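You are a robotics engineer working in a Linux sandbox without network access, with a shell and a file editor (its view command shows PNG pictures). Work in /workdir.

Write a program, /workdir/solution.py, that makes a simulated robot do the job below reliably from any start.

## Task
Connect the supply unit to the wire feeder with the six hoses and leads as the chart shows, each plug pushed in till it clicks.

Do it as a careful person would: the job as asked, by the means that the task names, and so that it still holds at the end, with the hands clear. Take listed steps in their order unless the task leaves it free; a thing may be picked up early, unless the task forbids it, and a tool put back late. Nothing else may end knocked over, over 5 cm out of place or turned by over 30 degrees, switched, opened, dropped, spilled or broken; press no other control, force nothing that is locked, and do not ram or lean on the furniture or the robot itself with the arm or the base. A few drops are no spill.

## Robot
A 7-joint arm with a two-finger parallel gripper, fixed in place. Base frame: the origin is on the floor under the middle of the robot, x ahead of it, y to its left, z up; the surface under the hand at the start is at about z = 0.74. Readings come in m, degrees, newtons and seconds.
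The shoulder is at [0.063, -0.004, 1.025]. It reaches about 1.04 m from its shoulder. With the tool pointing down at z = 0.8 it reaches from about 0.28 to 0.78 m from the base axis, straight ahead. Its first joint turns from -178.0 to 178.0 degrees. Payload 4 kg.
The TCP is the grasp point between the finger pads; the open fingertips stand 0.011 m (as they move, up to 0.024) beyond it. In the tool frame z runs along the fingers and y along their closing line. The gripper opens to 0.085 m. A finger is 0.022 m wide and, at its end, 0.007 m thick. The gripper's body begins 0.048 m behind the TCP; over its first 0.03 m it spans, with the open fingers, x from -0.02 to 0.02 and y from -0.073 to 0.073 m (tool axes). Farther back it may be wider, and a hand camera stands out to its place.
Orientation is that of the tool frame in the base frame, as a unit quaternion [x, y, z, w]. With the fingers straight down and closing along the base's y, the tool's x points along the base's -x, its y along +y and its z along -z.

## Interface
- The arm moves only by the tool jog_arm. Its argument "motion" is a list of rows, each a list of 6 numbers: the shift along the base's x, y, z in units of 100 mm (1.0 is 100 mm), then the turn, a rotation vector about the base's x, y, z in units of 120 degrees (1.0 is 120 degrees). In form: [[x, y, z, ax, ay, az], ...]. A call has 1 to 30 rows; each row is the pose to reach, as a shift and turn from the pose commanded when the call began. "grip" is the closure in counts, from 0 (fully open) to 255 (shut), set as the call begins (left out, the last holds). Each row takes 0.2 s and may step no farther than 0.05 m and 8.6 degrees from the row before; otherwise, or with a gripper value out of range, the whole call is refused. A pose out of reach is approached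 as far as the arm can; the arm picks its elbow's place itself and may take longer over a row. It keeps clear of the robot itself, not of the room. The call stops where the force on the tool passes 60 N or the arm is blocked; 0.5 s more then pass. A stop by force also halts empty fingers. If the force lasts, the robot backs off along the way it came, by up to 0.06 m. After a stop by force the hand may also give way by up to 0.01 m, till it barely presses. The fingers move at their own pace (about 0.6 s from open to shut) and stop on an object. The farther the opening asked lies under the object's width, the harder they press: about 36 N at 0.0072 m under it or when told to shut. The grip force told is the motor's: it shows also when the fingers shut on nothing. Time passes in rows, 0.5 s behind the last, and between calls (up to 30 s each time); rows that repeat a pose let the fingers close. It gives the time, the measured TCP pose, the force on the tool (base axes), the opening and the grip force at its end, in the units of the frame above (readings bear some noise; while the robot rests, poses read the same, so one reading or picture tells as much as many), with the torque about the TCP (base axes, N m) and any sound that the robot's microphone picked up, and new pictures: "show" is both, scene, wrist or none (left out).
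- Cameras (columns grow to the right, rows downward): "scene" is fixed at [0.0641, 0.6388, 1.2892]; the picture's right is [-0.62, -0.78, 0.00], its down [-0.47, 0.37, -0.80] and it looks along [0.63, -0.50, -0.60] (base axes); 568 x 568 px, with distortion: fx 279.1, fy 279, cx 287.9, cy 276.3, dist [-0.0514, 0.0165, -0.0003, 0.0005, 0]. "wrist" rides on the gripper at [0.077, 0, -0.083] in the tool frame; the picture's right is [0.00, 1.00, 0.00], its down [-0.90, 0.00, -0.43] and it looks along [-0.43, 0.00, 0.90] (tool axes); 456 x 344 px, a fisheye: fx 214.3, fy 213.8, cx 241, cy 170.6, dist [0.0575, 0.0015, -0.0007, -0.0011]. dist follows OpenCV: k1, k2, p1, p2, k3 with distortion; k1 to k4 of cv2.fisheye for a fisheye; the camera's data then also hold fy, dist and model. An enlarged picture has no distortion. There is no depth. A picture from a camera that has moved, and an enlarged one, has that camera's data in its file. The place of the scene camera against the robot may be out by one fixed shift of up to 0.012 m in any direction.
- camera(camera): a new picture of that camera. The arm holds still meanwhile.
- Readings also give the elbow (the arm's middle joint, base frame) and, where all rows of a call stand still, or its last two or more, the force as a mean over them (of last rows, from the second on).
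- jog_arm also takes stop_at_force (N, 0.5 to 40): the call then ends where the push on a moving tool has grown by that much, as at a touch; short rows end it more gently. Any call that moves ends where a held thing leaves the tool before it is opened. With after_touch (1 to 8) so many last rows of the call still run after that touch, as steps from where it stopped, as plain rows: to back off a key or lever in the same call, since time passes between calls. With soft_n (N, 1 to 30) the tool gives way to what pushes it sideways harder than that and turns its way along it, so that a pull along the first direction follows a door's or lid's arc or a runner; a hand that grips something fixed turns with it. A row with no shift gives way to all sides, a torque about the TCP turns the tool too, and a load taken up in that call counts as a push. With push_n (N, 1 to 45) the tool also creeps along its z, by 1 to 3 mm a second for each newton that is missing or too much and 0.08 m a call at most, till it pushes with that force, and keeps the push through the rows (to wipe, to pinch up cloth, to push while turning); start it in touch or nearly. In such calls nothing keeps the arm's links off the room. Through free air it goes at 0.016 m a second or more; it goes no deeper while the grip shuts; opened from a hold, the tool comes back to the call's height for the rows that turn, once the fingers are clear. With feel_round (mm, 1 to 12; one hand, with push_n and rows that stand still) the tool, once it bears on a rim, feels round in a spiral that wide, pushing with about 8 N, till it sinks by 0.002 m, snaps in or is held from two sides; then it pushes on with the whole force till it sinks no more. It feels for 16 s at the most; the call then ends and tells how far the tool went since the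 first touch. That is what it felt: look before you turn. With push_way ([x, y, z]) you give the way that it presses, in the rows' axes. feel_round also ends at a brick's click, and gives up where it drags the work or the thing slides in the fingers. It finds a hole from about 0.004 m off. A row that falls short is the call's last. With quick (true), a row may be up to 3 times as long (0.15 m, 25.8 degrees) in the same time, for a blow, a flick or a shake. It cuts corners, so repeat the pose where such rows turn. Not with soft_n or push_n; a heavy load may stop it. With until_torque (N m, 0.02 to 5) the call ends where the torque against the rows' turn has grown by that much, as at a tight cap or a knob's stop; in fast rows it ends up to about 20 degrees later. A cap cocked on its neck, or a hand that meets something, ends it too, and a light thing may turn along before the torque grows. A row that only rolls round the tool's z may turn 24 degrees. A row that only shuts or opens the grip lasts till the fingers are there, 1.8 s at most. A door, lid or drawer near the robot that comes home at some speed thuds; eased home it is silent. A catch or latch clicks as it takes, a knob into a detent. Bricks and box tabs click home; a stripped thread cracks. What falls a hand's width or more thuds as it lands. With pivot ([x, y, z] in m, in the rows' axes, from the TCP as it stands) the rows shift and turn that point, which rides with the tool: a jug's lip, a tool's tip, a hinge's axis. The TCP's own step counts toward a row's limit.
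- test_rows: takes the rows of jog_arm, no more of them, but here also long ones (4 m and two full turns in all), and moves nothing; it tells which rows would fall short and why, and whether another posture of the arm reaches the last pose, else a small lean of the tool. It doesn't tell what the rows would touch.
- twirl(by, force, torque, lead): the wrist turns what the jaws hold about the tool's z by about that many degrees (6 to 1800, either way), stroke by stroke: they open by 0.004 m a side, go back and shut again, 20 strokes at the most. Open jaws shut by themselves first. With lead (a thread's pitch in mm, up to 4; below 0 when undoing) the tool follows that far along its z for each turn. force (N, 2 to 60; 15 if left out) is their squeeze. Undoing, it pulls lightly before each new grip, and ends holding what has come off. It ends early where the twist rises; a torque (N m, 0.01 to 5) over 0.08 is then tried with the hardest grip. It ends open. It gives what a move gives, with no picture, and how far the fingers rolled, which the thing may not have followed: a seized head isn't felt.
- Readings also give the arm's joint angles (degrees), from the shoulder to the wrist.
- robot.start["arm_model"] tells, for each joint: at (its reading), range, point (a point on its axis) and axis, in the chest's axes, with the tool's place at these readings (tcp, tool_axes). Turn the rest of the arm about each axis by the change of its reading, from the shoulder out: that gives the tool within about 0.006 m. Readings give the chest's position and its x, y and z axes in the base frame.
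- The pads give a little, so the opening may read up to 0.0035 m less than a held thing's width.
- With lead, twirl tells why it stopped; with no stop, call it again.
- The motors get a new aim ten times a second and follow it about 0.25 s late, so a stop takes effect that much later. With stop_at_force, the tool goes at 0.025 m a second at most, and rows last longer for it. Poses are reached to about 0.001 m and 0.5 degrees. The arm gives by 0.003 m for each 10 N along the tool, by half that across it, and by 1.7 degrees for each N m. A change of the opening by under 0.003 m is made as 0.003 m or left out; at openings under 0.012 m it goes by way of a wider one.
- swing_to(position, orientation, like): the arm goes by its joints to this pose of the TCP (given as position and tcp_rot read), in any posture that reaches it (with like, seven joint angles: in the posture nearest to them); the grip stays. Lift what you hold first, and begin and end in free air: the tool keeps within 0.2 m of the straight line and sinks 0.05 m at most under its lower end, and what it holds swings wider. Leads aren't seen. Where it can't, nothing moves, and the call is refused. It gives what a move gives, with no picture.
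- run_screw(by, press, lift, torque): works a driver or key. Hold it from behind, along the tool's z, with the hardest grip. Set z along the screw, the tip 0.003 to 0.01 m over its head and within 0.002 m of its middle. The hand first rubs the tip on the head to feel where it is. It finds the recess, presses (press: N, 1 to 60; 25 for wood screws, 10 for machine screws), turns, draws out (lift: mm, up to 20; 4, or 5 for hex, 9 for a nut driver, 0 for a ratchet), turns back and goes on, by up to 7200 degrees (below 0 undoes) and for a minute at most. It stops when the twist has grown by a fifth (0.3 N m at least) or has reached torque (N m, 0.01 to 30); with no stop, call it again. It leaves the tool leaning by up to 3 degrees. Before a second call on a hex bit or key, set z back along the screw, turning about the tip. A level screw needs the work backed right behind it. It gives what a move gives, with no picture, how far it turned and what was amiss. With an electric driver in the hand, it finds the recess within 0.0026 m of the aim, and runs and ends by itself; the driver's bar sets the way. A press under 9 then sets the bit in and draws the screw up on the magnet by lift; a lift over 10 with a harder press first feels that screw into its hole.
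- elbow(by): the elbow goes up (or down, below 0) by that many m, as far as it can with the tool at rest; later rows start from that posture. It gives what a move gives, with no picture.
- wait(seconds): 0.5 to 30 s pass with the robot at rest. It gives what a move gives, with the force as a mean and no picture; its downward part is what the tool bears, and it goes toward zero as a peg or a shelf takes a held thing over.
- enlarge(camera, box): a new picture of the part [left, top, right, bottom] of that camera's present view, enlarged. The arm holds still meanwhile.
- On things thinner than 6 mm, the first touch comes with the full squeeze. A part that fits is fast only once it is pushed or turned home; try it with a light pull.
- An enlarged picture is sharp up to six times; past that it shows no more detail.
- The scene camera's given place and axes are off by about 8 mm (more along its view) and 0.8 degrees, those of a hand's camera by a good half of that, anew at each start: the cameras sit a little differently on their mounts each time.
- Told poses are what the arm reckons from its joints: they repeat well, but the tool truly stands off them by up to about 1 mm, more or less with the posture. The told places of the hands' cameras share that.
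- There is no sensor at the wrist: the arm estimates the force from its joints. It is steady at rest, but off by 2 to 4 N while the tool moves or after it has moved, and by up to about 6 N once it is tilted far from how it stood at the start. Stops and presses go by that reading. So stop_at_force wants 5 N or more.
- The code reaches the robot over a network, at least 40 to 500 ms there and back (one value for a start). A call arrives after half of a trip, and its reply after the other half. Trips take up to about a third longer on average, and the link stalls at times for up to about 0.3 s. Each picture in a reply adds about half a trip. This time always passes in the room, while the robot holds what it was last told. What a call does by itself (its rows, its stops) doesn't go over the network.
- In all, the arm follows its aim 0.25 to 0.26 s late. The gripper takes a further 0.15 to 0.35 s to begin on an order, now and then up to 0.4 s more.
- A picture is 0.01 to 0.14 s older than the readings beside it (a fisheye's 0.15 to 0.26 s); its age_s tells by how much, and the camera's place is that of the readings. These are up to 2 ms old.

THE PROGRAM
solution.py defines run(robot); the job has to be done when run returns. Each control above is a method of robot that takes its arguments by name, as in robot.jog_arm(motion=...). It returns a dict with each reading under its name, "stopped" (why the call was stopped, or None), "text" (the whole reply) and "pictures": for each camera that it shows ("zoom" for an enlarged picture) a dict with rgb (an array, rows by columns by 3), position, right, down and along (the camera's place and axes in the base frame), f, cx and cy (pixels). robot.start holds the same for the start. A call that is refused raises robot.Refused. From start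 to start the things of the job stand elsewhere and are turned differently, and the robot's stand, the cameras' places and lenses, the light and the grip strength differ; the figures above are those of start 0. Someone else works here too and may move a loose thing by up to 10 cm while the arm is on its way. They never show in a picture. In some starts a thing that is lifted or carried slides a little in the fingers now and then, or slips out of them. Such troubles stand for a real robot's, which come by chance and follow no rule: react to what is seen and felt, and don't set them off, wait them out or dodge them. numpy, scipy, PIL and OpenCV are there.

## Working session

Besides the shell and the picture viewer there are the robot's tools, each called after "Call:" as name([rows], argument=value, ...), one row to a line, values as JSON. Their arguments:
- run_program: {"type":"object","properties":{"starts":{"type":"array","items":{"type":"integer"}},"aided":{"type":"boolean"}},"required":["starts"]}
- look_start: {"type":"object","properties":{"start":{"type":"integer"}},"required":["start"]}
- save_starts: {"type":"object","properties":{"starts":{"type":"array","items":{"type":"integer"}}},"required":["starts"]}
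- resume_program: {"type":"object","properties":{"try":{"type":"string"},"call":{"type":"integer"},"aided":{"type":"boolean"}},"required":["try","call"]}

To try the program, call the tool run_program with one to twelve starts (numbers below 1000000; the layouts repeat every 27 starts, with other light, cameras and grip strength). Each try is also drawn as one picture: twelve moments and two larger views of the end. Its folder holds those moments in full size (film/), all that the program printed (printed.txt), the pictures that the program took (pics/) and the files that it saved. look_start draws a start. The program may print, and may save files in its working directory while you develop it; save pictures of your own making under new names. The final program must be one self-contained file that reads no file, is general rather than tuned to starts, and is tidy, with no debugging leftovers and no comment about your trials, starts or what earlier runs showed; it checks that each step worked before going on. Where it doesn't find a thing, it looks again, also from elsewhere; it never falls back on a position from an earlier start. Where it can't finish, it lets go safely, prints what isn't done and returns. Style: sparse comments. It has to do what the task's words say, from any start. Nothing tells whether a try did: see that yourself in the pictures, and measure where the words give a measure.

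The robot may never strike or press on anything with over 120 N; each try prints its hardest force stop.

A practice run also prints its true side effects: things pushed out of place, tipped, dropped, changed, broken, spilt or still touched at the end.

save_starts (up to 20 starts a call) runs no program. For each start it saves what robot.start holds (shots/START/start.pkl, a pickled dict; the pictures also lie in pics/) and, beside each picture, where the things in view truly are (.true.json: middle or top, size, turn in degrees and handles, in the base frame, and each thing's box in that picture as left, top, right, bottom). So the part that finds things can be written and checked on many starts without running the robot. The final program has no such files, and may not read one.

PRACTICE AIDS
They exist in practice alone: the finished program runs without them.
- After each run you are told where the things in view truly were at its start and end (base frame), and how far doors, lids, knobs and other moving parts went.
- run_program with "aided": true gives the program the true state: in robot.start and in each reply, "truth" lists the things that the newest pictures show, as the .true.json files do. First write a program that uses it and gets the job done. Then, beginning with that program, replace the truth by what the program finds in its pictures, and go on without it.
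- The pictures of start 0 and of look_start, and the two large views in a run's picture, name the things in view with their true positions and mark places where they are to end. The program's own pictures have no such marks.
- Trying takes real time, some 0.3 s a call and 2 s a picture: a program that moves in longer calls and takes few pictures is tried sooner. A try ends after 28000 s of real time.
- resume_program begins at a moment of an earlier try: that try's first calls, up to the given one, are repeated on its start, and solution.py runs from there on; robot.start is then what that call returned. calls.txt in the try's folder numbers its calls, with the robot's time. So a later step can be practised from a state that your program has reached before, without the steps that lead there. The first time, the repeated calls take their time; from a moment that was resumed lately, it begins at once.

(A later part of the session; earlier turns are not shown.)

```bash
cd /workdir && cat src/a_base.py src/f_grasp.py
```

```text
"""Connects the supply unit to the wire feeder with the six leads, as the chart behind them shows.

The wrist camera is calibrated on the sockets and reads the chart. Each plug is then found, taken by
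its body, measured in the fingers, lined up with its socket and pushed until it is heard to click.
"""
from dataclasses import dataclass, replace
from functools import cache
from itertools import product

import cv2
import numpy as np
from scipy import ndimage
from scipy.optimize import least_squares, linear_sum_assignment
from scipy.spatial.transform import Rotation

UP = np.array([0.0, 0.0, 1.0])
DOWN = Rotation.from_quat([0, 1, 0, 0])
TABLE_ABOUT = 0.74
SHOULDER = np.array([0.063, -0.004, 1.025])
UPPER_ARM, FOREARM, WRIST_BEHIND = 0.4208, 0.3143, 0.3095
CAMERA_ON_TOOL = np.array([0.077, 0.0, -0.083])
FULL_OPENING = 0.0852

PITCH = 0.046
RING_RADIUS = 0.014
SOCKET_HEIGHT = 0.044
UNIT_LENGTH, UNIT_DEPTH, UNIT_HEIGHT = 0.31, 0.12, 0.12


class Trouble(Exception):
    """A step did not work."""


def unit(v):
    return v / np.linalg.norm(v, axis=-1, keepdims=True)


def level(heading):
    return np.array([np.cos(np.radians(heading)), np.sin(np.radians(heading)), 0.0])


def ring_round(point, radius):
    return [point + radius * level(heading) for heading in range(0, 360, 45)]


def heading_of(v):
    return np.degrees(np.arctan2(v[1], v[0]))


def wrap(angle):
    return (angle + 180.0) % 360.0 - 180.0


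def ramp(x, low, high):
    return np.clip((x - low) / (high - low), 0, 1)


def attitude(heading, tilt=0.0, roll=0.0):
    """Fingers down, pointing by tilt toward the heading and by roll to its left; the camera is behind."""
    return Rotation.from_euler("ZXY", [heading, roll, -tilt], degrees=True) * DOWN


def angles_of(rot):
    return (rot * DOWN.inv()).as_euler("ZXY", degrees=True)[[0, 2, 1]] * [1, -1, 1]


def reach_margin(position, rot):
    span = np.linalg.norm(position - rot.apply([0, 0, WRIST_BEHIND]) - SHOULDER, axis=-1)
    return np.minimum(span - 0.25, 0.728 - span)


def flip_risk(position, rot):
    """From 0 to 1; the wrist may flip over where the tool comes into line with the forearm."""
    wrist = position - rot.apply([0, 0, WRIST_BEHIND]) - SHOULDER
    span = np.linalg.norm(wrist, axis=-1)
    forearm = np.arccos(np.clip((span ** 2 + FOREARM ** 2 - UPPER_ARM ** 2) / (2 * span * FOREARM), -1, 1))
    return ramp(np.degrees(np.arccos((rot.apply(UP) * unit(wrist)).sum(-1)) - forearm), 5, -10)


class Picture:
    def __init__(self, data, mount=np.zeros(6), hand=None):
        self.data = data
        self.hand = hand
        self.rgb = np.asarray(data["rgb"], np.float32)
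        self.tones = balanced(self.rgb)
        self.focal = np.array([data["f"], data.get("fy") or data["f"]])
        self.centre = np.array([data["cx"], data["cy"]])
        self.model = data.get("model")
        u, _, v = np.linalg.svd(np.array([data["right"], data["down"], data["along"]], float))
        self.told_axes = u @ v
        self.remount(mount)

    def remount(self, mount):
        self.position = np.asarray(self.data["position"]) + mount[:3] @ self.told_axes
        self.axes = Rotation.from_rotvec(mount[3:]).as_matrix().T @ self.told_axes

    def fisheye_gain(self, angle):
        return np.polyval(np.r_[np.asarray(self.data["dist"])[::-1], 1.0], angle ** 2)

    def project(self, points):
        c = (np.asarray(points) - self.position) @ self.axes.T
        xy, depth = c[..., :2], c[..., 2:]
        off = np.linalg.norm(xy, axis=-1, keepdims=True) + 1e-12
        angle = np.arctan2(off, depth)
        if self.model == "fisheye":
            xy = xy / off * angle * self.fisheye_gain(angle)
        else:
            xy = xy / np.maximum(depth, 1e-6)
            if self.model:
                square = (xy ** 2).sum(-1, keepdims=True)
                xy = xy * (1 + self.data["dist"][0] * square + self.data["dist"][1] * square ** 2)
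        return np.where(angle < 1.02, xy * self.focal + self.centre, -100.0)

    def rays(self, pixels):
        xy = (np.asarray(pixels, float) - self.centre) / self.focal
        off = np.linalg.norm(xy, axis=-1, keepdims=True) + 1e-12
        angle = np.arctan(off)
        if self.model == "fisheye":
            for _ in range(8):
                angle = off / self.fisheye_gain(angle)
        return np.concatenate([xy / off * np.sin(angle), np.cos(angle)], -1) @ self.axes

    def on_plane(self, pixels, point, normal=UP):
        rays = self.rays(pixels)
        return self.position + rays * ((point - self.position) @ normal / (rays @ normal))[..., None]

    def sees(self, points, margin=0.004):
        pixels = self.project(points)
        inside = ((pixels >= 0) & (pixels <= np.array(self.rgb.shape[1::-1]) - 1)).all(-1)
        return inside if self.hand is None else inside & ~self.behind_hand(points, margin)

    def behind_hand(self, points, margin):
        position, rot, opening = self.hand
        camera = (self.position - position) @ rot.as_matrix()
        rays = (points - self.position) @ rot.as_matrix()
        hidden = np.zeros(rays.shape[:-1], bool)
        for x in (0.011, 0.0, -0.011):
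            share = (x - camera[0]) / np.minimum(rays[..., 0], -1e-6)
            y, z = abs(camera[1] + share * rays[..., 1]), camera[2] + share * rays[..., 2]
            links = np.interp(z, [-0.04, -0.015], [0.6 * max(opening / 2 - 0.015, 0), 0])
            finger = (y > opening / 2 - margin - links) & (z < finger_reach(opening) + margin)
            hidden |= (share < 1) & (finger | (z < -0.04))
        return hidden

    def sample(self, points, image=None):
        """Colours at a two-dimensional array of points; zero outside the picture."""
        return lookup(self.rgb if image is None else image, self.project(points))


def lookup(image, pixels):
    pixels = pixels.astype(np.float32)
    return cv2.remap(image, pixels[..., 0], pixels[..., 1], cv2.INTER_LINEAR)


def grid(origin, down, right, rows, columns):
    return origin + np.asarray(rows)[:, None, None] * down + np.asarray(columns)[None, :, None] * right


def blobs(mask, least=1):
    """The connected parts of a mask as arrays of (column, row), largest first."""
    labels, _ = ndimage.label(mask, np.ones((3, 3)))
    found = [np.argwhere(labels[box] == k + 1)[:, ::-1] + [box[1].start, box[0].start]
             for k, box in enumerate(ndimage.find_objects(labels))]
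    return sorted((b for b in found if len(b) >= least), key=len, reverse=True)


def balanced(rgb):
    """Divides a picture by the colour of the bright, plain surfaces that fill most of it."""
    pixels = rgb.reshape(-1, 3)[::7]
    light = pixels.sum(1)
    low, high = np.percentile(light, [65, 92])
    return np.float32((rgb + 3) / (np.median(pixels[(light >= low) & (light <= high)], axis=0) + 3))


def finger_reach(opening):
    """How far the fingertips stand beyond the TCP."""
    return np.interp(opening, [0, 0.02, 0.04, 0.06, 0.085], [0.024, 0.0235, 0.022, 0.0185, 0.011])


class Arm:
    def __init__(self, robot):
        self.robot = robot
        self.mount = np.zeros(6)
        self.forward = 0.0
        self.clicks = 0
        self.reply = robot.start
        self.resync()

    position = property(lambda self: np.array(self.reply["position"], float))
    rot = property(lambda self: Rotation.from_quat(self.reply["tcp_rot"]))
    force = property(lambda self: np.array(self.reply["contact_force"], float))
    opening = property(lambda self: self.reply["grip_width"])
    hand = property(lambda self: (self.position, self.rot, self.opening))
    wrist_back = property(lambda self: self.reply["joint angles"][5] < 0)

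    def resync(self):
        """Counts further moves from where the tool is; for a hand that bears no load."""
        self.aim, self.aim_rot = self.position, self.rot

    def jog(self, poses, **options):
        rows = [np.r_[(p - self.aim) * 10, (r * self.aim_rot.inv()).as_rotvec(degrees=True) / 120].tolist()
                for p, r in poses]
        self.reply = self.robot.jog_arm(motion=rows, **options)
        self.aim, self.aim_rot = poses[-1]
        heard = [line for line in self.reply["text"].splitlines() if line.startswith("heard")]
        self.clicks += any("snap" in line or "click" in line for line in heard)
        if self.reply["stopped"] or "out of reach" in self.reply["text"]:
            self.resync()
            return False
        return True

    def angles(self, rot):
        """Headings are counted so that the hand never turns through the way back to the robot."""
        angles = angles_of(rot)
        angles[0] = self.forward + wrap(angles[0] - self.forward)
        return angles

    def travel(self, stops, step=0.045, settle=1, **options):
        """Goes through a list of (position, rotation); tells whether it got there."""
        poses, here, turned = [], self.aim, self.angles(self.aim_rot)
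        for position, rot in stops:
            angles = self.angles(rot)
            count = int(max(np.linalg.norm(position - here) / step, np.linalg.norm(angles - turned) / 7.0)) + 1
            poses += [(here + (position - here) * t, attitude(*(turned + (angles - turned) * t)))
                      for t in np.arange(1, count + 1) / count]
            here, turned = position, angles
        for first in range(0, len(poses), 22):
            part = poses[first:first + 22]
            if not self.jog(part + part[-1:] * (settle if first + 22 >= len(poses) else 0), **options):
                return False
        return True

    def move(self, position, rot=None, **options):
        return self.travel([(np.asarray(position, float), self.aim_rot if rot is None else rot)], **options)

    def shift(self, by, **options):
        return self.move(self.aim + by, **options)

    def grip(self, opening):
        self.jog([(self.aim, self.aim_rot)], grip=grip_counts(opening))

    def turn_wrist_over(self):
        """With the sixth joint bent backward the last joint is in mid range when the camera faces ahead."""
        places = [SHOULDER + out * level(self.forward + aside) + rise * UP
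                  for out, aside, rise in ((0.36, 12, 0.08), (0.4, 0, 0.14), (0.34, 24, 0.18))]
        if self.aim[2] < SHOULDER[2] - 0.03:
            self.move(places[0], attitude(self.forward - 90 * np.sign(self.reply["joint angles"][6])))
        for place, twist in product(places, (150.0, -150.0)):
            like = [float(heading_of(place - SHOULDER)) + twist / 6, 20.0, twist / 5, 85.0, twist, -75.0, 0.0]
            try:
                self.reply = self.robot.swing_to(position=place.tolist(), like=like,
                                                 orientation=attitude(self.forward).as_quat().tolist())
            except self.robot.Refused:
                continue
            self.resync()
            if self.wrist_back:
                return

    def visit(self, *stops, **options):
        """Takes the empty hand through free air, and once more if the wrist has flipped on the way."""
        self.travel(stops, **options)
        if not self.wrist_back:
            DEV.say("WRIST FLIPPED", self.reply["joint angles"])  #dev
            self.turn_wrist_over()
            self.move(*stops[-1], **options)

    def picture(self, camera="wrist"):
        data = self.robot.camera(camera=camera)["pictures"][camera]
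        return Picture(data, self.mount, self.hand) if camera == "wrist" else Picture(data)

    def wrist_view(self):
        """Where the wrist camera is now, without taking a picture."""
        start = self.robot.start
        data = dict(start["pictures"]["wrist"])
        turn = self.rot * Rotation.from_quat(start["tcp_rot"]).inv()
        data.update({name: turn.apply(data[name]) for name in ("right", "down", "along")})
        data["position"] = self.position + turn.apply(np.subtract(data["position"], start["position"]))
        return Picture(data, self.mount)

    def close_up(self, points):
        """An enlarged wrist picture round these points."""
        view = self.wrist_view()
        size = np.array(view.rgb.shape[1::-1])
        pixels = view.project(np.reshape(points, (-1, 3)))
        half = np.clip(np.ptp(pixels, axis=0).max() / 2, 40, size.min() / 2)
        middle = np.clip((pixels.min(0) + pixels.max(0)) / 2, half, size - half)
        box = [int(round(x)) for x in np.r_[middle - half, middle + half]]
        return Picture(self.robot.enlarge(camera="wrist", box=box)["pictures"]["zoom"], self.mount, self.hand)


def grip_counts(opening):
    return int(np.clip(round(255 * (1 - opening / FULL_OPENING)), 0, 255))


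def camera_at(place, rot):
    """The tool pose that puts the wrist camera at this place."""
    return place - rot.apply(CAMERA_ON_TOOL), rot


def viewpoint(target, distance, heading, tilt=0.0, ahead=0.0):
    """A pose in reach from which the camera sees the target this many degrees ahead of the fingers' direction."""
    sight = np.array([-np.sin(np.radians(ahead)), 0, np.cos(np.radians(ahead))])
    leans = sorted(((a, b) for a in range(-28, 29, 4) for b in range(-36, 37, 4)), key=lambda lean: np.hypot(*lean))
    rots = [attitude(heading, tilt + more, roll) for more, roll in leans]
    poses = [camera_at(target - distance * rot.apply(sight), rot) for rot in rots]
    return max(poses, key=lambda pose: min(reach_margin(*pose), 0.02))


# ---------------------------------------------------------------- choosing a grasp

FIRM_DEPTH, FULL_DEPTH = 0.0018, 0.0055
ROLLS = (0, -6, 6, -12, 12, -17, 17, -21, 21, -25, 25, -29, 29, -34, 34)
CABLE_WIDTH = 0.01


def opening_for(width):
    return max(width + (0.007 if width > 0.015 else 0.005), 0.0125)


@cache
def finger_prints(opening):
    """Points under each fingertip, in the tool's axes."""
    points = grid(np.zeros(3), level(0), level(90), np.linspace(-0.012, 0.012, 9),
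                  opening / 2 + np.linspace(-0.002, 0.008, 5)).reshape(-1, 3)
    return np.array([points, points * [1, -1, 1]])


@cache
def hand_points(opening):
    """Points on the outside of the hand, the wrist and its cameras, in the tool frame."""
    half = opening / 2
    behind = np.array([0, 8, 12, 25, 38, 44, 51, 65, 80, 94, 110, 125]) / 1000
    wide = np.interp(behind, [0, 0.008, 0.012, 0.038, 0.044, 0.051, 0.094],
                     [half + 0.007, half + 0.008, half + 0.013, half + 0.019, half + 0.031, half + 0.034, 0.068])
    thick = np.interp(behind, [0.038, 0.044], [0.0115, 0.0195])
    slices = [(0, x, y, finger_reach(opening) - z) for x, y, z in zip(thick, wide, behind)]
    slices += [(0.08, 0.025, 0.022, z) for z in (-0.068, -0.09, -0.115)] + [(0.068, 0.018, 0.048, -0.14)]
    rim = [(a, b) for a, b in product(np.linspace(-1, 1, 9), repeat=2) if max(abs(a), abs(b)) == 1]
    points = [[middle + a * x, b * y, z] for middle, x, y, z in slices for a, b in rim]
    points += [0.045 * level(a) + z * UP for a in range(0, 360, 15) for z in (-0.09, -0.115, -0.145)]
    return np.array(points)


@dataclass
class Grasp:
    point: np.ndarray
    rot: Rotation
    width: float  # of what is to lie between the fingers
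    depth: float  # of the fingertips past the point
    seats: bool
    cost: float

    opening = property(lambda self: opening_for(self.width))
    down = property(lambda self: self.rot.apply(UP))
    position = property(lambda self: self.point + (self.depth - finger_reach(self.opening)) * self.down)
    firm = property(lambda self: self.seats and self.depth > FIRM_DEPTH)

    def raised(self, by):
        return replace(self, depth=self.depth - by)


class Scene:
    """What the hand has to keep clear of, and the grasps that have failed in it."""

    def __init__(self, bench, filled, failed):
        self.bench, self.failed = bench, failed
        self.blocks = [[[u - UNIT_LENGTH / 2, -UNIT_DEPTH, -1], [u + UNIT_LENGTH / 2, 0, UNIT_HEIGHT]]
                       for u in (bench.place(panel.middle)[0] for panel in bench.units)]
        for socket in filled:
            u = bench.place(socket)[0]
            self.blocks.append([[u - 0.01, 0, SOCKET_HEIGHT - 0.01], [u + 0.01, 0.06, SOCKET_HEIGHT + 0.01]])
        self.blocks = np.array(self.blocks)

    def room(self, position, rot, opening):
        """The least distance between the hand and a unit or a seated plug."""
        points = self.bench.place(position + rot.apply(hand_points(opening)))[:, None]
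        points = points[points[:, 0, 1] < 0.09]
        return np.maximum(self.blocks[:, 0] - points, points - self.blocks[:, 1]).max(2).min(initial=0.03)

    def seating(self, held, socket, room=0.003):
        """The tool's rotation for pushing a held plug home, or None where the hand can't get there."""
        tilt = np.degrees(np.arctan2(held.axis[2], -held.axis[0]))
        panel, best, least = socket.panel, None, np.inf
        for roll in sorted(range(-24, 25, 3), key=abs):
            rot = attitude(panel.heading, tilt, roll)
            rot = Rotation.from_rotvec(np.cross(rot.apply(held.axis), panel.ahead)) * rot
            home = socket.point - rot.apply(held.along(BODY_LENGTH / 2))
            margin = min(reach_margin(home + 0.014 * panel.ahead, rot), 0.035)
            cost = abs(roll) - 1000 * margin
            if cost < least and margin > 0.004 and self.room(home, rot, 2 * held.radius) > room:
                best, least = rot, cost
        return best

    def plug_grasp(self, plug, plan, others, socket=None, like=None):
        """The best way to take a plug by its body or else its pin, or None; a firm one will do for the socket."""
        clutter = (1 - plan.maps["table"]) * (plug.distance(plan.points) > plug.radius + 1.5 * plan.cell)
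        pitch = np.degrees(np.arcsin(plug.axis[2]))
        holds = []
        for along, tilt in product((-0.004, -0.009, -0.014, 0.001, 0.008, 0.015), (5, 10, 16, 24, 0, -8)):
            axis = np.array([-np.cos(np.radians(tilt)), 0, np.sin(np.radians(tilt))])
            held = Plug(plug.colour, (finger_reach(0.02) - 0.005) * UP - along * axis, axis)
            seats = socket is not None and tilt < 20 and self.seating(held, socket) is not None
            holds.append((0.04 * abs(tilt - 5 * seats) + 70 * abs(along + 0.004), along, tilt, 2 * plug.radius, seats))
        holds += [(1.8 + 150 * out, BODY_LENGTH / 2 + 0.0135 + out, 0, 2 * plug.size[1], False) for out in (0, 0.003)]
        options = []
        for (cost, along, tilt, width, seats), turn, roll in product(holds, (0, 180), ROLLS):
            if abs(wrap(plug.heading + turn - self.bench.heading)) < 150 and (like is None or width == like.width):
                angles = np.array([plug.heading + turn, tilt + (-pitch if turn else pitch), roll])
                cost += 0.03 * abs(roll) + turn / 600
                cost += 0 if like is None else 0.05 * abs(wrap(angles - angles_of(like.rot))).sum()
                options.append((cost, plug.along(along), angles, width, seats and not turn))
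        return self.best(options, plan, clutter, others, 3.0 * (socket is not None), -0.002)

    def cable_grasp(self, stretches, end, plan, plugs, colour):
        """The best way to take a lead by its cable, near to one end, or None."""
        options = []
        for point, axis in stretches:
            distance = np.linalg.norm((point - end)[:2])
            point = np.r_[point[:2], self.bench.table + np.interp(distance, [0.04, 0.08], [0.007, 0.004])]
            for way, skew, tilt, roll in product((1, -1), (0, -25, 25), (0, 10), (0, -6, 6, -12, 12, -20, 20)):
                heading = heading_of(way * axis) + skew
                if abs(wrap(heading - self.bench.heading)) < 130:
                    cost = 10 * distance + 0.02 * abs(skew) + 0.03 * tilt + 0.04 * abs(roll)
                    options.append((cost, point, [heading, tilt, roll], CABLE_WIDTH, False))
        return self.best(options, plan, 1.5 * plan.clutter(colour), plugs, 0.0, 0.0005)

    def best(self, options, plan, clutter, plugs, weakness, least_depth):
        """Lowers the fingers as far past each point as the bench and the leads on it allow."""
        layers = np.dstack([clutter, sum((plug.covers(plan.points) for plug in plugs), np.zeros_like(clutter))])
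        best = None
        for cost, point, angles, width, seats in sorted(options, key=lambda o: o[0] + weakness * (not o[-1])):
            if best and best.cost <= cost + weakness * (not seats):
                break
            rot, opening = attitude(*angles), opening_for(width)
            axes = rot.as_matrix()
            crowded, blocked = plan.at(layers, point + finger_prints(opening) @ axes.T).mean(1).max(0)
            lowest = point[2] - self.bench.table - abs(axes[2, :2]) @ [0.011, opening / 2 + 0.007]
            depth = min((lowest - (0.0048 if crowded > 0.12 else 0.0006)) / -axes[2, 2], FULL_DEPTH)
            if depth < least_depth or blocked > 0.04:
                continue
            grasp = Grasp(point, rot, width, depth, seats, cost + 400 * (FULL_DEPTH - depth) + 2 * crowded)
            grasp.cost += weakness * (not grasp.firm) + 1.5 * flip_risk(grasp.position, rot) + sum(
                1.5 * ramp(np.linalg.norm(other.point - point) + 0.04 * (other.rot.inv() * rot).magnitude(), 0.03, 0)
                for other in self.failed)
            if ((best is None or grasp.cost < best.cost) and reach_margin(grasp.position, rot) > 0.006
                    and reach_margin(grasp.position - 0.04 * grasp.down, rot) > 0.002
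                    and self.room(grasp.position, rot, opening) > 0.003):
                best = grasp
        return best
```

```bash
cd /workdir && cat src/d_plugs.py src/e_fit.py src/dev_rec.py; cat dry.py mkresume.py plans.py
```

```text
# ---------------------------------------------------------------- finding plugs

BODY_LENGTH, BOOT_LENGTH = 0.034, 0.014
SIZES = {"black": (0.011, 0.00595, 0.016), "grey": (0.009, 0.0047, 0.011), "yellow": (0.009, 0.00215, 0.014)}
HUES = {"red": (-2, 0.8), "blue": (127, 0.66), "green": (214, 0.7), "yellow": (280, 1.1), "brass": (292, 0.36)}


@dataclass
class Plug:
    colour: str
    middle: np.ndarray  # of the body
    axis: np.ndarray  # toward the pin
    score: float = 0.0

    size = property(lambda self: SIZES.get(self.colour, (0.009, 0.00355, 0.014)))
    radius = property(lambda self: self.size[0])
    heading = property(lambda self: heading_of(self.axis))
    tip = property(lambda self: self.along(BODY_LENGTH / 2 + self.size[2]))

    def along(self, distance):
        return self.middle + distance * self.axis

    def in_tool(self, position, rot):
        return Plug(self.colour, rot.inv().apply(self.middle - position), rot.inv().apply(self.axis), self.score)

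    def in_room(self, position, rot):
        return Plug(self.colour, position + rot.apply(self.middle), rot.apply(self.axis), self.score)

    def distance(self, points):
        """From the stretch between boot and pin, seen from above."""
        along = np.clip((points - self.middle) @ self.axis, -0.025, 0.024)
        return np.linalg.norm((points - self.middle - along[..., None] * self.axis)[..., :2], axis=-1)

    def covers(self, points):
        """Whether a finger coming down on each point would land on the plug."""
        radius, pin, length = self.size
        half, offset = BODY_LENGTH / 2, points - self.middle
        across = np.interp(offset @ level(self.heading),
                           [-half - BOOT_LENGTH, -half - 0.002, -half, half + 0.001, half + 0.002, half + length],
                           [0.004, 0.006, radius + 0.001, radius + 0.001, pin - 0.001, pin - 0.001], left=0, right=0)
        return abs(offset @ level(self.heading + 90)) < across


def materials(rgb):
    """How much each pixel of a balanced picture looks like each material, from 0 to 1."""
    r, g, b = np.log(rgb + 0.03).transpose(2, 0, 1)
    hue, depth, light = np.degrees(np.arctan2(b - g, r - g)), np.hypot(r - g, b - g), rgb.mean(2)
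    maps = {name: ramp(depth, 0.25 * usual, 0.7 * usual) * ramp(abs(wrap(hue - middle)), 35, 18)
            for name, (middle, usual) in HUES.items()}
    plain = ramp(depth, 0.35, 0.2)
    maps["black"] = plain * ramp(light, 0.54, 0.38)
    maps["grey"] = plain * ramp(b - r, 0.018, 0.048) * ramp(light, 0.3, 0.45) * ramp(light, 0.98, 0.86)
    maps["greyish"] = plain * ramp(b - r, 0.008, 0.03) * ramp(light, 0.3, 0.38) * ramp(light, 0.92, 0.8)
    maps["deep black"] = plain * ramp(light, 0.4, 0.32)
    maps["table"] = ramp(depth, 0.25, 0.15) * ramp(light, 0.36, 0.46) * (1 - maps["grey"])
    return {name: value.astype(np.float32) for name, value in maps.items()}


def flattened(rgb, reach):
    """Divides a picture by the colour of the bench top round each pixel."""
    light = rgb.mean(2)
    bare = ramp(np.ptp(rgb, axis=2) / (light + 0.03), 0.09, 0.04) * ramp(light, 0.45, 0.6)
    bare = np.float32(bare * ramp(light / (ndimage.grey_closing(light, size=int(reach)) + 0.01), 0.85, 0.95))
    weight, total = (cv2.GaussianBlur(image, (0, 0), reach / 2) for image in (bare, rgb * bare[..., None]))
    return rgb * (weight[..., None] + 0.01) / (total + 0.01)


class Plan:
    """A view from above of part of the bench, put together from pictures."""

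    def __init__(self, bench, pictures, lefts, outs, cell=0.002):
        self.cell = cell
        self.points = grid(bench.point(0, 0, 0.009), -bench.ahead, -bench.left,
                           np.arange(*outs, cell), np.arange(-lefts[1], -lefts[0], cell))
        self.down, self.right = -bench.ahead, -bench.left
        self.rgb = np.zeros(self.points.shape, np.float32)
        best = np.zeros(self.points.shape[:2])
        for picture in pictures:
            rays = self.points - picture.position
            sharpness = picture.focal[0] * abs(rays[..., 2]) / (rays ** 2).sum(-1)
            better = picture.sees(self.points) & ~bench.hides(self.points, picture.position) & (sharpness > best)
            blur = max(0.4 * cell * sharpness[better].mean(), 0.5) if better.any() else 0.5
            self.rgb[better] = picture.sample(self.points, cv2.GaussianBlur(picture.tones, (0, 0), blur))[better]
            best[better] = sharpness[better]
        self.seen = best > 0
        self.maps = {name: value * self.seen for name, value in materials(flattened(self.rgb, 0.04 / cell)).items()}
        self.maps["unseen"] = np.float32(~self.seen)

    def at(self, image, points):
        offset = (np.asarray(points) - self.points[0, 0]) / self.cell
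        pixels = np.stack([offset @ self.right, offset @ self.down], -1)
        values = lookup(np.asarray(image, np.float32), pixels.reshape(-1, pixels.shape[-2], 2))
        return values.reshape(pixels.shape[:-1] + image.shape[2:])

    def likeness(self, plug, crossing, middles, axes):
        """How well a plug would fit at each of these places and directions."""
        radius, pin, length = plug.size
        sides = np.cross(UP, axes)

        def mean(image, along, across):
            along, across = (x.ravel()[:, None] for x in np.meshgrid(along, across))
            return self.at(image, middles[:, None] + along * axes[:, None] + across * sides[:, None]).mean(1)

        half = BODY_LENGTH / 2
        inside = np.linspace(-1, 1, 9) * (half - 0.003), np.linspace(-1, 1, 5) * (radius - 0.003)
        body = mean(self.maps[plug.colour], *inside) / (1 - 0.5 * np.minimum(mean(crossing, *inside), 0.5))
        same = self.maps[plug.colour] + self.maps["unseen"]
        beside = [mean(same, np.linspace(-1, 1, 5) * half, [way * (radius + 0.004)]) for way in (-1, 1)]
        boot = mean(self.maps["black"], -half - np.array([0.004, 0.007, 0.01]), [-0.002, 0, 0.002])
        brass = mean(self.maps["brass"], half + np.linspace(0.004, length - 0.002, 4), np.linspace(-0.7, 0.7, 4) * pin)
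        past = mean(self.maps[plug.colour], [half + 0.004], np.array([-1, 1]) * (radius - 0.001))
        stray = (mean(self.maps["brass"], half + np.array([0.005, length]), np.array([-1, 1]) * (pin + 0.005))
                 + mean(self.maps["brass"], [half + length + 0.005], [-0.003, 0.003]) / 2)
        clear = (1 - 0.8 * np.minimum(*beside)) * (1 - 0.2 * np.maximum(*beside)) * (1 - 0.4 * past) / (1 + stray)
        return body ** 2 * (0.25 + 0.75 * boot) * np.interp(brass, [0, 0.4, 1], [0.2, 0.85, 1]) * clear

    def plugs(self, colour, least=0.25):
        """Plugs of this colour, the clearest first."""
        model = Plug(colour, np.zeros(3), level(0))
        crossing = self.others(colour) * (1 - self.maps[colour])
        thick = cv2.GaussianBlur(self.maps[colour], (0, 0), 0.005 / self.cell)
        compact = thick - 0.7 * cv2.GaussianBlur(self.maps[colour], (0, 0), 0.016 / self.cell)
        peaks = (thick > 0.45) & (compact >= cv2.dilate(compact, np.ones((5, 5))))
        order = np.argsort(-compact[peaks])[:40]
        found = []
        for middle in self.points[peaks][order]:
            heading = 0.0
            for turns, along, across in ((np.arange(0, 360, 15), np.arange(-4, 5) * 0.003, [-0.003, 0, 0.003]),
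                                         (np.arange(-4, 5) * 3, np.arange(-2, 3) * 0.001, np.arange(-2, 3) * 0.001)):
                turns, along, across = (x.ravel() for x in np.meshgrid(turns + heading, along, across))
                axes = Rotation.from_euler("z", turns, degrees=True).apply(level(0))
                middles = middle + along[:, None] * axes + across[:, None] * np.cross(UP, axes)
                scores = self.likeness(model, crossing, middles, axes)
                middle, heading = middles[scores.argmax()], turns[scores.argmax()]
            found.append(Plug(colour, middle, level(heading), float(scores.max())))
        found.sort(key=lambda plug: -plug.score)
        kept = []
        for plug in found:
            if plug.score > least and all(np.linalg.norm(plug.middle - other.middle) > 0.018 for other in kept):
                kept.append(plug)
        return kept

    def plug_near(self, plug, within, least):
        return next((found for found in self.plugs(plug.colour, least)
                     if np.linalg.norm((found.middle - plug.middle)[:2]) < within), None)

    def widened(self, image, by):
        return cv2.dilate(np.float32(image), np.ones((3, 3)), iterations=round(by / self.cell))

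    def others(self, colour):
        return np.max([self.maps[name.replace("black", "deep black")] for name in COLOURS if name != colour], axis=0)

    def lead(self, colour):
        """Where the lead of this colour shows; the thin grey one is told from the fringes of the others."""
        if colour != "grey":
            return self.maps[colour] * (1 - self.maps["table"])
        return self.maps["greyish"] * (1 - self.widened(self.others(colour) > 0.6, 2 * self.cell))

    def clutter(self, but):
        """What lies on the bench, leaving out the lead of one colour."""
        return (1 - self.maps["table"]) * (1 - self.widened(self.lead(but) > 0.5, 2 * self.cell))

    def stretches(self, colour, plugs):
        """Points along the lead of this colour, each with the lead's direction there."""
        image = self.lead(colour) * (1 - self.widened(self.maps["unseen"], 0.004))
        for plug in plugs:
            image = image * (plug.distance(self.points) > plug.radius + 0.002)
        points = self.points[image > 0.5]
        points = points[::len(points) // 3000 + 1]
        if not len(points):
            return []
        image = cv2.GaussianBlur(image, (0, 0), 0.0015 / self.cell)
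        axes = [level(heading) for heading in range(0, 180, 6)]
        scores = []
        for axis in axes:
            lines = [self.at(image, points[:, None] + np.linspace(-0.014, 0.014, 9)[:, None] * axis
                             + across * np.cross(UP, axis)).mean(1) for across in (-0.008, 0, 0.008)]
            scores.append(lines[1] - np.maximum(lines[0], lines[2]))
        scores, found = np.array(scores), []
        for k in np.argsort(-scores.max(0)):
            if scores[:, k].max() > 0.4 and all(np.linalg.norm(points[k] - other) > 0.009 for other, _ in found):
                found.append((points[k], axes[scores[:, k].argmax()]))
        return found

    def front_edge(self, bench):
        """How far out from the panels the bench ends."""
        light = self.rgb.mean(2)
        step = abs(light[4:] - light[:-4]) * (self.seen[4:] & self.seen[:-4])
        outs = bench.place(self.points[2:-2, 0])[:, 1]
        strength = np.percentile(step, 55, axis=1) * (outs > 0.3)
        return outs[strength.argmax()]

# ---------------------------------------------------------------- measuring a plug

def frame_of(axis):
    side = unit(np.cross(UP, axis))
    return np.array([axis, side, np.cross(axis, side)])


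def shape_of(plug):
    """The pin, the body and the boot, each as its material and its radii along the axis."""
    radius, pin, length = plug.size
    half = BODY_LENGTH / 2
    return [("brass", [(half, pin), (half + length - 0.001, pin), (half + length, pin - 0.001)]),
            (plug.colour, [(-half, radius - 0.002), (0.002 - half, radius), (half - 0.001, radius),
                           (half, radius - 0.001)]),
            ("black", [(-half - BOOT_LENGTH, 0.004), (-half, 0.006)])]


def outline(plug, picture, seated=False):
    """Points of the plug's visible outline in its own frame, their outward normals in the picture, and their part."""
    frame = frame_of(plug.axis)
    turn = np.arange(48) * np.pi / 24
    parts = []
    for _, radii in shape_of(plug):
        points = np.concatenate([np.c_[np.full(48, s), r * np.cos(turn), r * np.sin(turn)] for s, r in radii])
        pixels = np.float32(picture.project(plug.middle + points @ frame))
        order = cv2.convexHull(pixels, returnPoints=False)[:, 0]
        parts.append((points[order], pixels[order], abs((picture.position - plug.middle) @ plug.axis
                                                        - points[:, 0].mean())))
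    found = []
    for number, (points, pixels, distance) in enumerate(parts):
        points, pixels = np.r_[points, points[:1]], np.r_[pixels, pixels[:1]]
        run = np.r_[0, np.cumsum(np.linalg.norm(np.diff(points, axis=0), axis=1))]
        for at in np.arange(0.0004, run[-1], 0.0008 if number == 0 else 0.0013):
            k = np.searchsorted(run, at) - 1
            share = (at - run[k]) / (run[k + 1] - run[k])
            point, pixel = (x[k] + share * (x[k + 1] - x[k]) for x in (points, pixels))
            step = unit(pixels[k + 1] - pixels[k] + 1e-9)
            covered = any(other < distance and cv2.pointPolygonTest(hull, pixel.tolist(), True) > -1
                          for _, hull, other in parts)
            joint = abs(abs(point[0]) - BODY_LENGTH / 2) < 1e-5 and number != 1
            if not covered and not joint and point[0] > 1e-5 - BODY_LENGTH / 2 - BOOT_LENGTH:
                found.append(np.r_[point, step[1], -step[0], number])
    found = np.array(found).reshape(-1, 6)
    found = found[picture.sees(plug.middle + found[:, :3] @ frame, margin=0.0005)]
    found = found[found[:, 0] < BODY_LENGTH / 2 - 0.003] if seated else found
    return found[:, :3], found[:, 3:5], found[:, 5].astype(int)


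def measure(plug, pictures, doubt, frame=None, seated=False):
    """Moves a plug till its outline lies on edges in the pictures; doubt is how far it may be off along, across
    and up (m) and in yaw and pitch (rad)."""
    frame = frame_of(plug.axis) if frame is None else frame
    doubt = np.array(doubt)
    random = np.random.default_rng(0)

    def poses(x):
        return plug.middle + x[..., :3] @ frame, unit(frame[0] + np.tan(x[..., 3:]) @ frame[1:])

    def agreement(x, picture, layers, edge, gap):
        points, normals, parts = edge
        middles, axes = poses(x)
        sides = unit(np.cross(UP, axes))
        pixels = picture.project(middles[:, None] + points @ np.stack([axes, sides, np.cross(axes, sides)], 1))
        step = [lookup(layer, pixels - gap * normals) - lookup(layer, pixels + gap * normals) for layer in layers]
        contrast = np.linalg.norm(step[0], axis=-1)
        kind = np.take_along_axis(step[1], np.broadcast_to(parts[:, None], pixels.shape[:2] + (1,)), 2)[..., 0]
        return (contrast / (contrast + 0.4) + 0.6 * np.clip(kind, -0.3, 1)).sum(1)

    mean, spread = np.zeros(5), np.diag(doubt ** 2)
    for width, rounds, count in ((0.0016, 3, 1200), (0.0008, 4, 400), (0.0004, 5, 300)):
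        now = Plug(plug.colour, *poses(mean))
        views = []
        for picture in pictures:
            gap = max(width * picture.focal[0] / np.linalg.norm(now.middle - picture.position), 1.0)
            tones = cv2.GaussianBlur(picture.tones, (0, 0), 1.0)
            maps = materials(tones)
            layers = [cv2.GaussianBlur(layer, (0, 0), 0.6 * gap) for layer in
                      (np.log(tones + 0.05), np.dstack([maps[name] for name, _ in shape_of(plug)]))]
            edge = outline(now, picture, seated)
            if len(edge[0]) > 10:
                views.append((picture, layers, edge, gap))
        if not views:
            return Plug(plug.colour, plug.middle, plug.axis, 0.0)
        total = sum(len(view[2][0]) for view in views)
        spread = spread + np.diag(np.minimum([width / 2] * 3 + [width * 25] * 2, doubt) ** 2)
        for _ in range(rounds):
            x = np.r_[[mean], random.multivariate_normal(mean, spread, count)]
            scores = sum(agreement(x, *view) for view in views) / total
            best = x[np.argsort(0.006 * ((x / doubt) ** 2).sum(1) - scores)[:25]]
            mean, spread = best.mean(0), 1.5 * np.cov(best.T) + 0.1 * spread
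    return Plug(plug.colour, *poses(mean), float(scores.max()))


class _Rec:
    def __init__(self, robot):
        self._r = robot; self.start = robot.start; self.Refused = robot.Refused; self.log = []
    def __getattr__(self, name):
        f = getattr(self._r, name)
        def g(**kw):
            if len(self.log) > 1100: raise RuntimeError("dev call cap")
            out = f(**kw)
            self.log.append((name, kw, out))
            if out.get("stopped") or "out of reach" in out.get("text", "") or "heard" in out.get("text", ""):
                DEV.say("  !", name, out.get("stopped"), [l for l in out["text"].splitlines() if l.startswith(("heard", "out of"))])
            return out
        return g


class DEV:
    rec = None
    out = None
    n = 0
    @staticmethod
    def say(*a):
        def f(x):
            if isinstance(x, (float, np.floating)): return "%.4g" % x
            if isinstance(x, np.ndarray): return "[" + " ".join("%.4g" % (round(v, 4) if abs(v) < 0.1 else round(v, 3) if abs(v) < 1 else round(v, 1)) for v in x.ravel()) + "]"
            return str(x)
        if DEV.out: print("%d" % len(DEV.rec.log), *[f(x) for x in a], file=DEV.out, flush=True)
    @staticmethod
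    def save(name, im):
        if DEV.out: cv2.imwrite("d%03d_%s.jpg" % (len(DEV.rec.log), name), im)
    @staticmethod
    def plan(job):
        pl = job.plan; im = cv2.resize(np.clip(pl.rgb * 210, 0, 255).astype(np.uint8)[..., ::-1], None, fx=1.5, fy=1.5)
        px = lambda q: (int((q - pl.points[0, 0]) @ pl.right / pl.cell * 1.5), int((q - pl.points[0, 0]) @ pl.down / pl.cell * 1.5))
        for p in job.plugs.values():
            cv2.circle(im, px(p.middle), 22, (255, 0, 255), 1); cv2.line(im, px(p.along(0.03)), px(p.along(0.045)), (255, 0, 255), 1)
        DEV.save("plan", im)
    @staticmethod
    def cable(pl, stretches, grasp):
        im = cv2.resize(np.clip(pl.rgb * 210, 0, 255).astype(np.uint8)[..., ::-1], None, fx=3, fy=3)
        px = lambda q: (int((q - pl.points[0, 0]) @ pl.right / pl.cell * 3), int((q - pl.points[0, 0]) @ pl.down / pl.cell * 3))
        for q, a in stretches: cv2.circle(im, px(q), 2, (255, 0, 255), -1)
        if grasp:
            for sgn in (-1, 1):
                cv2.polylines(im, [np.array([px(grasp.point + grasp.rot.apply([x, sgn * (grasp.opening / 2 + y), 0])) for x, y in ((-.011, 0), (.011, 0), (.011, .007), (-.011, .007))])], True, (255, 255, 0), 1)
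        DEV.save("cable", im)
    @staticmethod
    def fit(name, plug, p, job, seated=False):
        im = np.clip(p.tones * 200, 0, 255).astype(np.uint8)[..., ::-1].copy()
        pts, n, parts = outline(plug, p, seated)
        for q, k in zip(p.project(plug.middle + pts @ frame_of(plug.axis)), parts):
            cv2.circle(im, (int(round(q[0])), int(round(q[1]))), 1, [(255, 255, 0), (255, 0, 255), (0, 255, 0)][k], -1)
        DEV.save(name + (plug.colour if seated else ''), im)
        DEV.say(name, plug.colour, plug.score, job.bench.place(plug.middle), wrap(plug.heading - job.bench.heading), np.degrees(plug.axis[2]))


_run = run
def run(robot):
    import pickle, gzip
    DEV.rec = _Rec(robot); DEV.out = open("log.txt", "w")
    try:
        _run(DEV.rec)
    finally:
        pickle.dump((robot.start, DEV.rec.log), gzip.open("rec.pkz", "wb", 1))
from dev import *
import time
class D:
    def __getattr__(s,n): return (lambda *a: print('   ',*[np.round(x,3) if isinstance(x,(np.ndarray,float)) else x for x in a])) if n=='say' else (lambda *a,**k: None)
M=load(*ALL); M.DEV=D()
WIR=dict(black=(0,1),blue=(1,2),red=(2,0),green=(3,4),grey=(4,5),yellow=(5,3))
def job_at(run,i):
    b,pic,log=setup(M,run); job=M.Job(None,b,WIR)
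    cur=None
    for l in open(f'runs/{run}/log.txt'):
        if int(l.split()[0])>i: break
        if '=== connect' in l: cur=l.split('connect ')[1].strip()
        if 'snap' in l and cur:
            for s in job.sockets:
                if str(s)==cur: s.filled=True
    job.sort_out([pic(i-2),pic(i)]); return job
def job_data(n):
    d=[data(M,f) for f in DATA if f.endswith(f'start{n}/data.pkl')][0]; job=M.Job(None,d['bench'],WIR)
    job.sort_out([M.Picture(d[k],d['mount']) for k in ('Lz','Rz')]); job.edge=0.377; return job
def show(job,label):
    pl=job.plan; im=bgr(pl.rgb*210)
    px=lambda q:(int((q-pl.points[0,0])@pl.right/pl.cell),int((q-pl.points[0,0])@pl.down/pl.cell))
    def lay(socket,grasp,plug,least=0.1):
        pos,rot=job.free_place(socket,grasp,plug,least)
        q=plug.in_tool(grasp.position,grasp.rot).in_room(pos,rot)
        cv2.circle(im,px(grasp.point),4,(255,0,255),1); cv2.arrowedLine(im,px(q.along(-.03)),px(q.along(.03)),(255,0,255),2)
        print('    grasp',np.round(M.angles_of(grasp.rot)),round(grasp.depth*1000,1),"width",grasp.width)
    class A: position=np.zeros(3); rot=M.Rotation.identity()
    job.arm=A(); job.lay_down=lay; job.take_cable=lambda c,g,e:g
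    job.take_plug=lambda s,to_seat:(job.plugs[s],job.scene.plug_grasp(job.plugs[s],pl,job.plugs_but(s)))
    t=time.time(); s,act,tg=job.next_step(); print(label,act.__name__,tg,'%.1fs'%(time.time()-t))
    if act.__name__=='free':
        try: act(tg)
        except M.Trouble as e: print('   ',e)
    print('    %.1fs'%(time.time()-t))
    return im[10:260,50:550]
if __name__=='__main__':
    ims=[];lab=[]
    for a in sys.argv[1:]:
        job=job_at(a.split(':')[0],int(a.split(':')[1])) if ':' in a else job_data(int(a))
        ims.append(show(job,a)); lab.append(a[-10:])
    mont(ims,'v/a.png',3,0.9,lab)
"""mkresume.py RUN CALL 'python body using job, arm'  -> src/t_resume.py and builds"""
import sys,subprocess
run,call,body=sys.argv[1],int(sys.argv[2]),sys.argv[3]
txt=open(f'runs/{run}/log.txt').read().splitlines()
l=[x for x in txt if 'calibrated' in x][0]
mount=[float(x) for x in l.split('[')[1].split(']')[0].split()]
units=l[l.index('[Unit'):].replace('array','np.array')
filled=[];cur=None
for l in txt:
    if int(l.split()[0])>call: break
    if '=== connect' in l: cur=l.split('connect ')[1].strip()
    if 'snap' in l and cur: filled.append(cur)
open('src/t_resume.py','w').write(f'''

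def run(robot):
    robot.start = dict(robot.start, pictures=robot.camera(camera="wrist")["pictures"])
    arm = Arm(robot); arm.mount = np.array({mount})
    bench = Bench({units}); arm.forward = bench.heading
    DEV.say("calibrated", arm.mount, 0, 0, bench.units)
    job = Job(arm, bench, dict(black=(0,1),blue=(1,2),red=(2,0),green=(3,4),grey=(4,5),yellow=(5,3)))
    for s in job.sockets: s.filled = str(s) in {filled}
    S = {{(s.colour, s.side): s for s in job.sockets}}
'''+''.join('    '+x+'\n' for x in body.splitlines()))
subprocess.run(['./build.sh','t_resume.py'])
import sys,glob,cv2
from mont import mont
run=sys.argv[1]; a=int(sys.argv[2]) if len(sys.argv)>2 else 0; b=int(sys.argv[3]) if len(sys.argv)>3 else 9999
fs=[f for f in sorted(glob.glob(f'runs/{run}/d*_plan.jpg'),key=lambda f:int(f.split('/d')[-1].split('_')[0])) if a<=int(f.split('/d')[-1].split('_')[0])<=b]
ims=[cv2.imread(f)[20:370,90:810] for f in fs]
mont(ims,'v/a.png',3,0.62,[f.split('/')[-1][:4] for f in fs])
```

```bash
cd /workdir && grep -v "push\|in hand\|^[0-9]* hand\|hover\|hole" runs/019_start43/log.txt | cut -c1-220 | head -120; ls runs/019_start43 | head -80
```

```text
1   ! jog_arm None ['out of reach, approached as far as the arm can: row 15 (row 15: joint 6, 7 at its end (1 is at the shoulder); short by 0.018 m and 0.0 degrees)']
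19 calibrated [-0.0033 0.0002 0.0032 -0.0038 -0.0068 -0.0037] 0.1996 26 [Unit(middle=array([0.64701864, 0.32088418, 0.78546628]), heading=np.float64(0.07666611762708422)), Unit(middle=array([ 0.64734276, -0.0197587 ,  0.
25 chart {'yellow': (5, 3), 'blue': (1, 2), 'black': (0, 1), 'red': (2, 0), 'green': (3, 4), 'grey': (4, 5)} 0.4315
29 --- free the blue plug in socket 3 of the wire feeder [-0.128 0.394 0.009]
29 ways [(3.9, 'blue', 1, 'cable')]
32 grasp [48 -0 6] 1.408 False width 0.01 0.003911 [-0.0864 0.36 0.0256]
34 down [-0.0007 0.0002 -0.0001] [1.5 -0.9 -1]
35 shut 0.0051 [1.5 -0.9 -1]
35 free place [-0.152 0.3 0.009] 14.32 0.7305 tail 0.05335
44 === connect the yellow plug in socket 6 of the supply unit
46 top yellow 0.9402 [0.21 0.234 0.0087] 84.99 0.7438
48 near yellow 0.9618 [0.21 0.234 0.0079] 84.95 0.416
48 grasp [85 5.4 0] 0.04022 True width 0.018 0.0055 [0.204 0.235 0.0262]
50 down [-0.0002 -0.0003 0.0002] [2.3 -0.8 -1.3]
51 shut 0.0175 [2.2 -0.9 -1.2]
65   ! jog_arm None ['heard: snap']
73 === connect the grey plug in socket 5 of the supply unit
75 top grey 0.8319 [0.215 0.0996 0.0087] 83.87 4.408
77 near grey 0.8013 [0.215 0.0995 0.0079] 83.94 1.548
77 grasp [84 6.5 0] 0.1469 True width 0.018 0.0055 [0.209 0.1 0.0261]
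79 down [-0.0005 0.0003 0.0005] [2.2 -0.3 -1.1]
80 shut 0.0175 [2.1 -0.1 -0.9]
92   ! jog_arm None ['heard: snap']
100 === connect the red plug in socket 1 of the wire feeder
102 top red 0.9737 [-0.293 0.0508 0.0087] -91.43 0.5169
104 near red 0.9946 [-0.292 0.0509 0.0081] -91.57 0.5075
104 grasp [-91.5 0.508 17] 2.336 True width 0.018 0.002328 [-0.283 0.0567 0.0285]
106 down [0 0.0006 0.0004] [0.8 -0.1 0]
107 shut 0.0175 [0.8 -0.2 0.3]
121   ! jog_arm None ['heard: snap']
129 --- free the green plug in socket 5 of the wire feeder [-0.223 0.0201 0.009]
129 ways [(4.6, 'green', 1, 'body'), (6.0, 'green', 1, 'cable'), (7.5, 'green', 0, 'body'), (11.0, 'green', 0, 'cable')]
131 top green 0.9382 [-0.224 0.0186 0.0087] -68.24 0.7539
131 TROUBLE there is no room for the fingers beside the green plug
136 --- free the green plug in socket 5 of the wire feeder [-0.223 0.0201 0.009]
136 ways [(6.9, 'green', 1, 'cable'), (7.6, 'green', 0, 'body'), (11.0, 'green', 0, 'cable')]
139 grasp [-41 -0 6] 3.37 False width 0.01 0.001895 [-0.112 0.0595 0.0256]
141 down [-0 -0.0003 -0.0031] [-1 -0.4 7.4]
142 shut 0 [1.2 0.1 6]
142 TROUBLE the green lead was missed
150 --- free the green plug in socket 5 of the wire feeder [-0.222 0.0146 0.009]
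150 ways [(8.1, 'green', 1, 'cable'), (7.5, 'green', 0, 'body'), (10.8, 'green', 0, 'cable')]
152 top green 0.9379 [0.341 0.183 0.0087] 76.92 1.124
154 near green 0.9793 [0.341 0.183 0.0083] 77.02 0.538
154 grasp [77.1 0.538 0] 1.382 False width 0.018 0.003759 [0.337 0.184 0.028]
156 down [0.0004 -0.0002 -0.0005] [1 0.8 1]
157 shut 0.0181 [1.2 0 1.6]
157 free place [0.292 0.3 0.0087] 18.69 0.6407 tail 0.004022
166 --- free the green plug in socket 5 of the wire feeder [-0.22 0.0131 0.009]
166 ways [(7.0, 'green', 0, 'body'), (9.9, 'green', 0, 'cable')]
168 top green 0.953 [0.299 0.305 0.0087] 120.6 0.9978
170 near green 0.9566 [0.299 0.304 0.008] 120.7 0.6234
170 grasp [120.7 0.623 0] 0.02123 False width 0.018 0.0055 [0.296 0.302 0.0263]
172 down [0 -0.0001 -0.0006] [1.5 0 -0.5]
173 shut 0.0175 [1.5 0 -0.1]
173 free place [0.34 0.3 0.0087] -3.209 0.4285 tail 0.004005
182 === connect the black plug in socket 2 of the wire feeder
184 top black 0.9995 [-0.274 0.147 0.0107] -92.76 0.4369
186 near black 0.9962 [-0.274 0.147 0.0095] -92.77 0.4829
186 grasp [-92.7 5.5 0] 0.002521 True width 0.022 0.0055 [-0.268 0.147 0.0279]
188 down [0.0003 0.0002 -0.0001] [0.4 1.2 -1]
189 shut 0.0216 [0.6 1.1 -0.9]
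203   ! jog_arm None ['heard: snap']
211 === connect the green plug in socket 4 of the supply unit
213 top green 0.9426 [0.341 0.301 0.0087] 118.6 1.01
215 near green 0.9633 [0.341 0.301 0.0073] 118.6 0.41
215 grasp [118.7 5.4 0] 0.03074 True width 0.018 0.0055 [0.336 0.298 0.0262]
217 down [0.0001 0.0002 0.0008] [1.1 0 -0.6]
218 shut 0.0175 [1.1 0 -0.4]
233   ! jog_arm None ['heard: snap']
241 === connect the blue plug in socket 3 of the wire feeder
243 top blue 0.9719 [-0.161 0.282 0.0087] -112.8 0.7049
245 near blue 0.9737 [-0.161 0.282 0.0077] -112.9 0.6016
245 grasp [-112.8 0.602 0] 1.878 True width 0.018 0.00369 [-0.153 0.278 0.028]
247 down [0.0004 0.001 -0.0004] [1.4 0.8 -0.3]
248 shut 0.0175 [1.3 0.8 -0.3]
263   ! jog_arm None ['heard: snap']
271 === connect the yellow plug in socket 4 of the wire feeder
273 top yellow 0.912 [-0.371 0.283 0.0087] -90.7 0.6369
275 near yellow 0.9454 [-0.37 0.283 0.0073] -90.68 0.3984
275 grasp [-90.6 5.4 0] 0.01309 True width 0.018 0.0055 [-0.365 0.283 0.0262]
277 down [-0.0002 0.0002 0.0002] [0.6 0.4 0.5]
278 shut 0.0175 [0.7 0.3 0.6]
292   ! jog_arm None ['heard: snap']
300 === connect the red plug in socket 3 of the supply unit
302 top red 1.017 [0.417 0.0122 0.0087] 92.45 0.5402
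304 near red 1.044 [0.417 0.0127 0.0082] 92.34 0.05295
304 grasp [92.4 5.1 -17] 5.123 False width 0.018 0.001542 [0.411 0.0187 0.0293]
306 down [0.0002 0 -0.0005] [1.7 -0.5 0.6]
307 shut 0.0175 [1.8 -0.4 0.8]
307 free place [0.376 0.264 0.0086] 21.91 1.647 tail 0.004005
316 === connect the red plug in socket 3 of the supply unit
318 top red 0.9963 [0.378 0.271 0.0087] 120.9 -3.989
320 near red 1.012 [0.378 0.271 0.0092] 120.9 -4.551
320 grasp [120.9 0.444 0] 0.02869 True width 0.018 0.0055 [0.375 0.269 0.0271]
322 down [-0.0006 -0.0003 0.0003] [1.3 0.2 0.2]
323 shut 0.0175 [1.2 0.3 0.4]
338   ! jog_arm None ['heard: snap']
346 === connect the blue plug in socket 2 of the supply unit
348 top blue 0.9742 [0.335 0.2 0.0087] 82.17 1.04
350 near blue 0.973 [0.335 0.2 0.0087] 82.22 0.434
350 grasp [82.3 5.4 0] 0.04825 True width 0.018 0.0055 [0.329 0.201 0.0262]
352 down [0.0007 -0.0004 -0.0002] [1.3 0.6 0.5]
353 shut 0.0181 [1.4 0.6 0.8]
354   ! jog_arm stopped in row 5: the held thing left the tool; the commanded pose is now the measured one []
354 TROUBLE the blue lead slipped out of the fingers
359 seat blue 0.1454 [0.24 -0.0064 0.0446] 0.4397 -0.7255
359 inspect the blue plug in socket 2 of the supply unit score 0.1454 out -23.41
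363 === connect the blue plug in socket 2 of the supply unit
365 top blue 0.9758 [0.332 0.206 0.0087] 87.51 1.106
367 near blue 0.9894 [0.332 0.206 0.0079] 87.54 0.5618
367 grasp [87.6 5.6 0] 1.02 True width 0.018 0.0055 [0.326 0.206 0.0262]
369 down [0.0001 -0.0003 0.0006] [1.9 0.7 0]
370 shut 0.0181 [2 0.6 0.3]
384   ! jog_arm None ['heard: snap']
392 === connect the black plug in socket 1 of the supply unit
394 top black 1.02 [0.383 0.128 0.0107] 73.95 0.9949
396 near black 1.033 [0.383 0.128 0.0095] 73.93 0.978
396 grasp [74 6 -0] 0.002061 True width 0.022 0.0055 [0.378 0.129 0.0279]
398 down [0 0.0002 0] [1.8 -0.2 0]
calls.txt
d029_plan.jpg
d031_cable.jpg
d044_plan.jpg
d046_top.jpg
d048_near.jpg
d053_hand.jpg
d055_hand.jpg
d073_plan.jpg
d075_top.jpg
d077_near.jpg
d082_hand.jpg
d084_hand.jpg
d100_plan.jpg
d102_top.jpg
d104_near.jpg
d109_hand.jpg
d111_hand.jpg
d129_plan.jpg
d131_top.jpg
d136_plan.jpg
d138_cable.jpg
d150_plan.jpg
d152_top.jpg
d154_near.jpg
d166_plan.jpg
d168_top.jpg
d170_near.jpg
d182_plan.jpg
d184_top.jpg
d186_near.jpg
d191_hand.jpg
d193_hand.jpg
d211_plan.jpg
d213_top.jpg
d215_near.jpg
d221_hand.jpg
d223_hand.jpg
d241_plan.jpg
d243_top.jpg
d245_near.jpg
d251_hand.jpg
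d253_hand.jpg
d271_plan.jpg
d273_top.jpg
d275_near.jpg
d280_hand.jpg
d282_hand.jpg
d300_plan.jpg
d302_top.jpg
d304_near.jpg
d316_plan.jpg
d318_top.jpg
d320_near.jpg
d326_hand.jpg
d328_hand.jpg
d346_plan.jpg
d348_top.jpg
d350_near.jpg
d359_seatblue.jpg
d363_plan.jpg
d365_top.jpg
d367_near.jpg
d372_hand.jpg
d374_hand.jpg
d392_plan.jpg
d394_top.jpg
d396_near.jpg
d401_hand.jpg
d403_hand.jpg
d422_plan.jpg
d427_plan.jpg
d429_cable.jpg
d434_plan.jpg
d439_plan.jpg
d441_top.jpg
d443_near.jpg
d448_hand.jpg
d450_hand.jpg
d464_seatgrey.jpg
```

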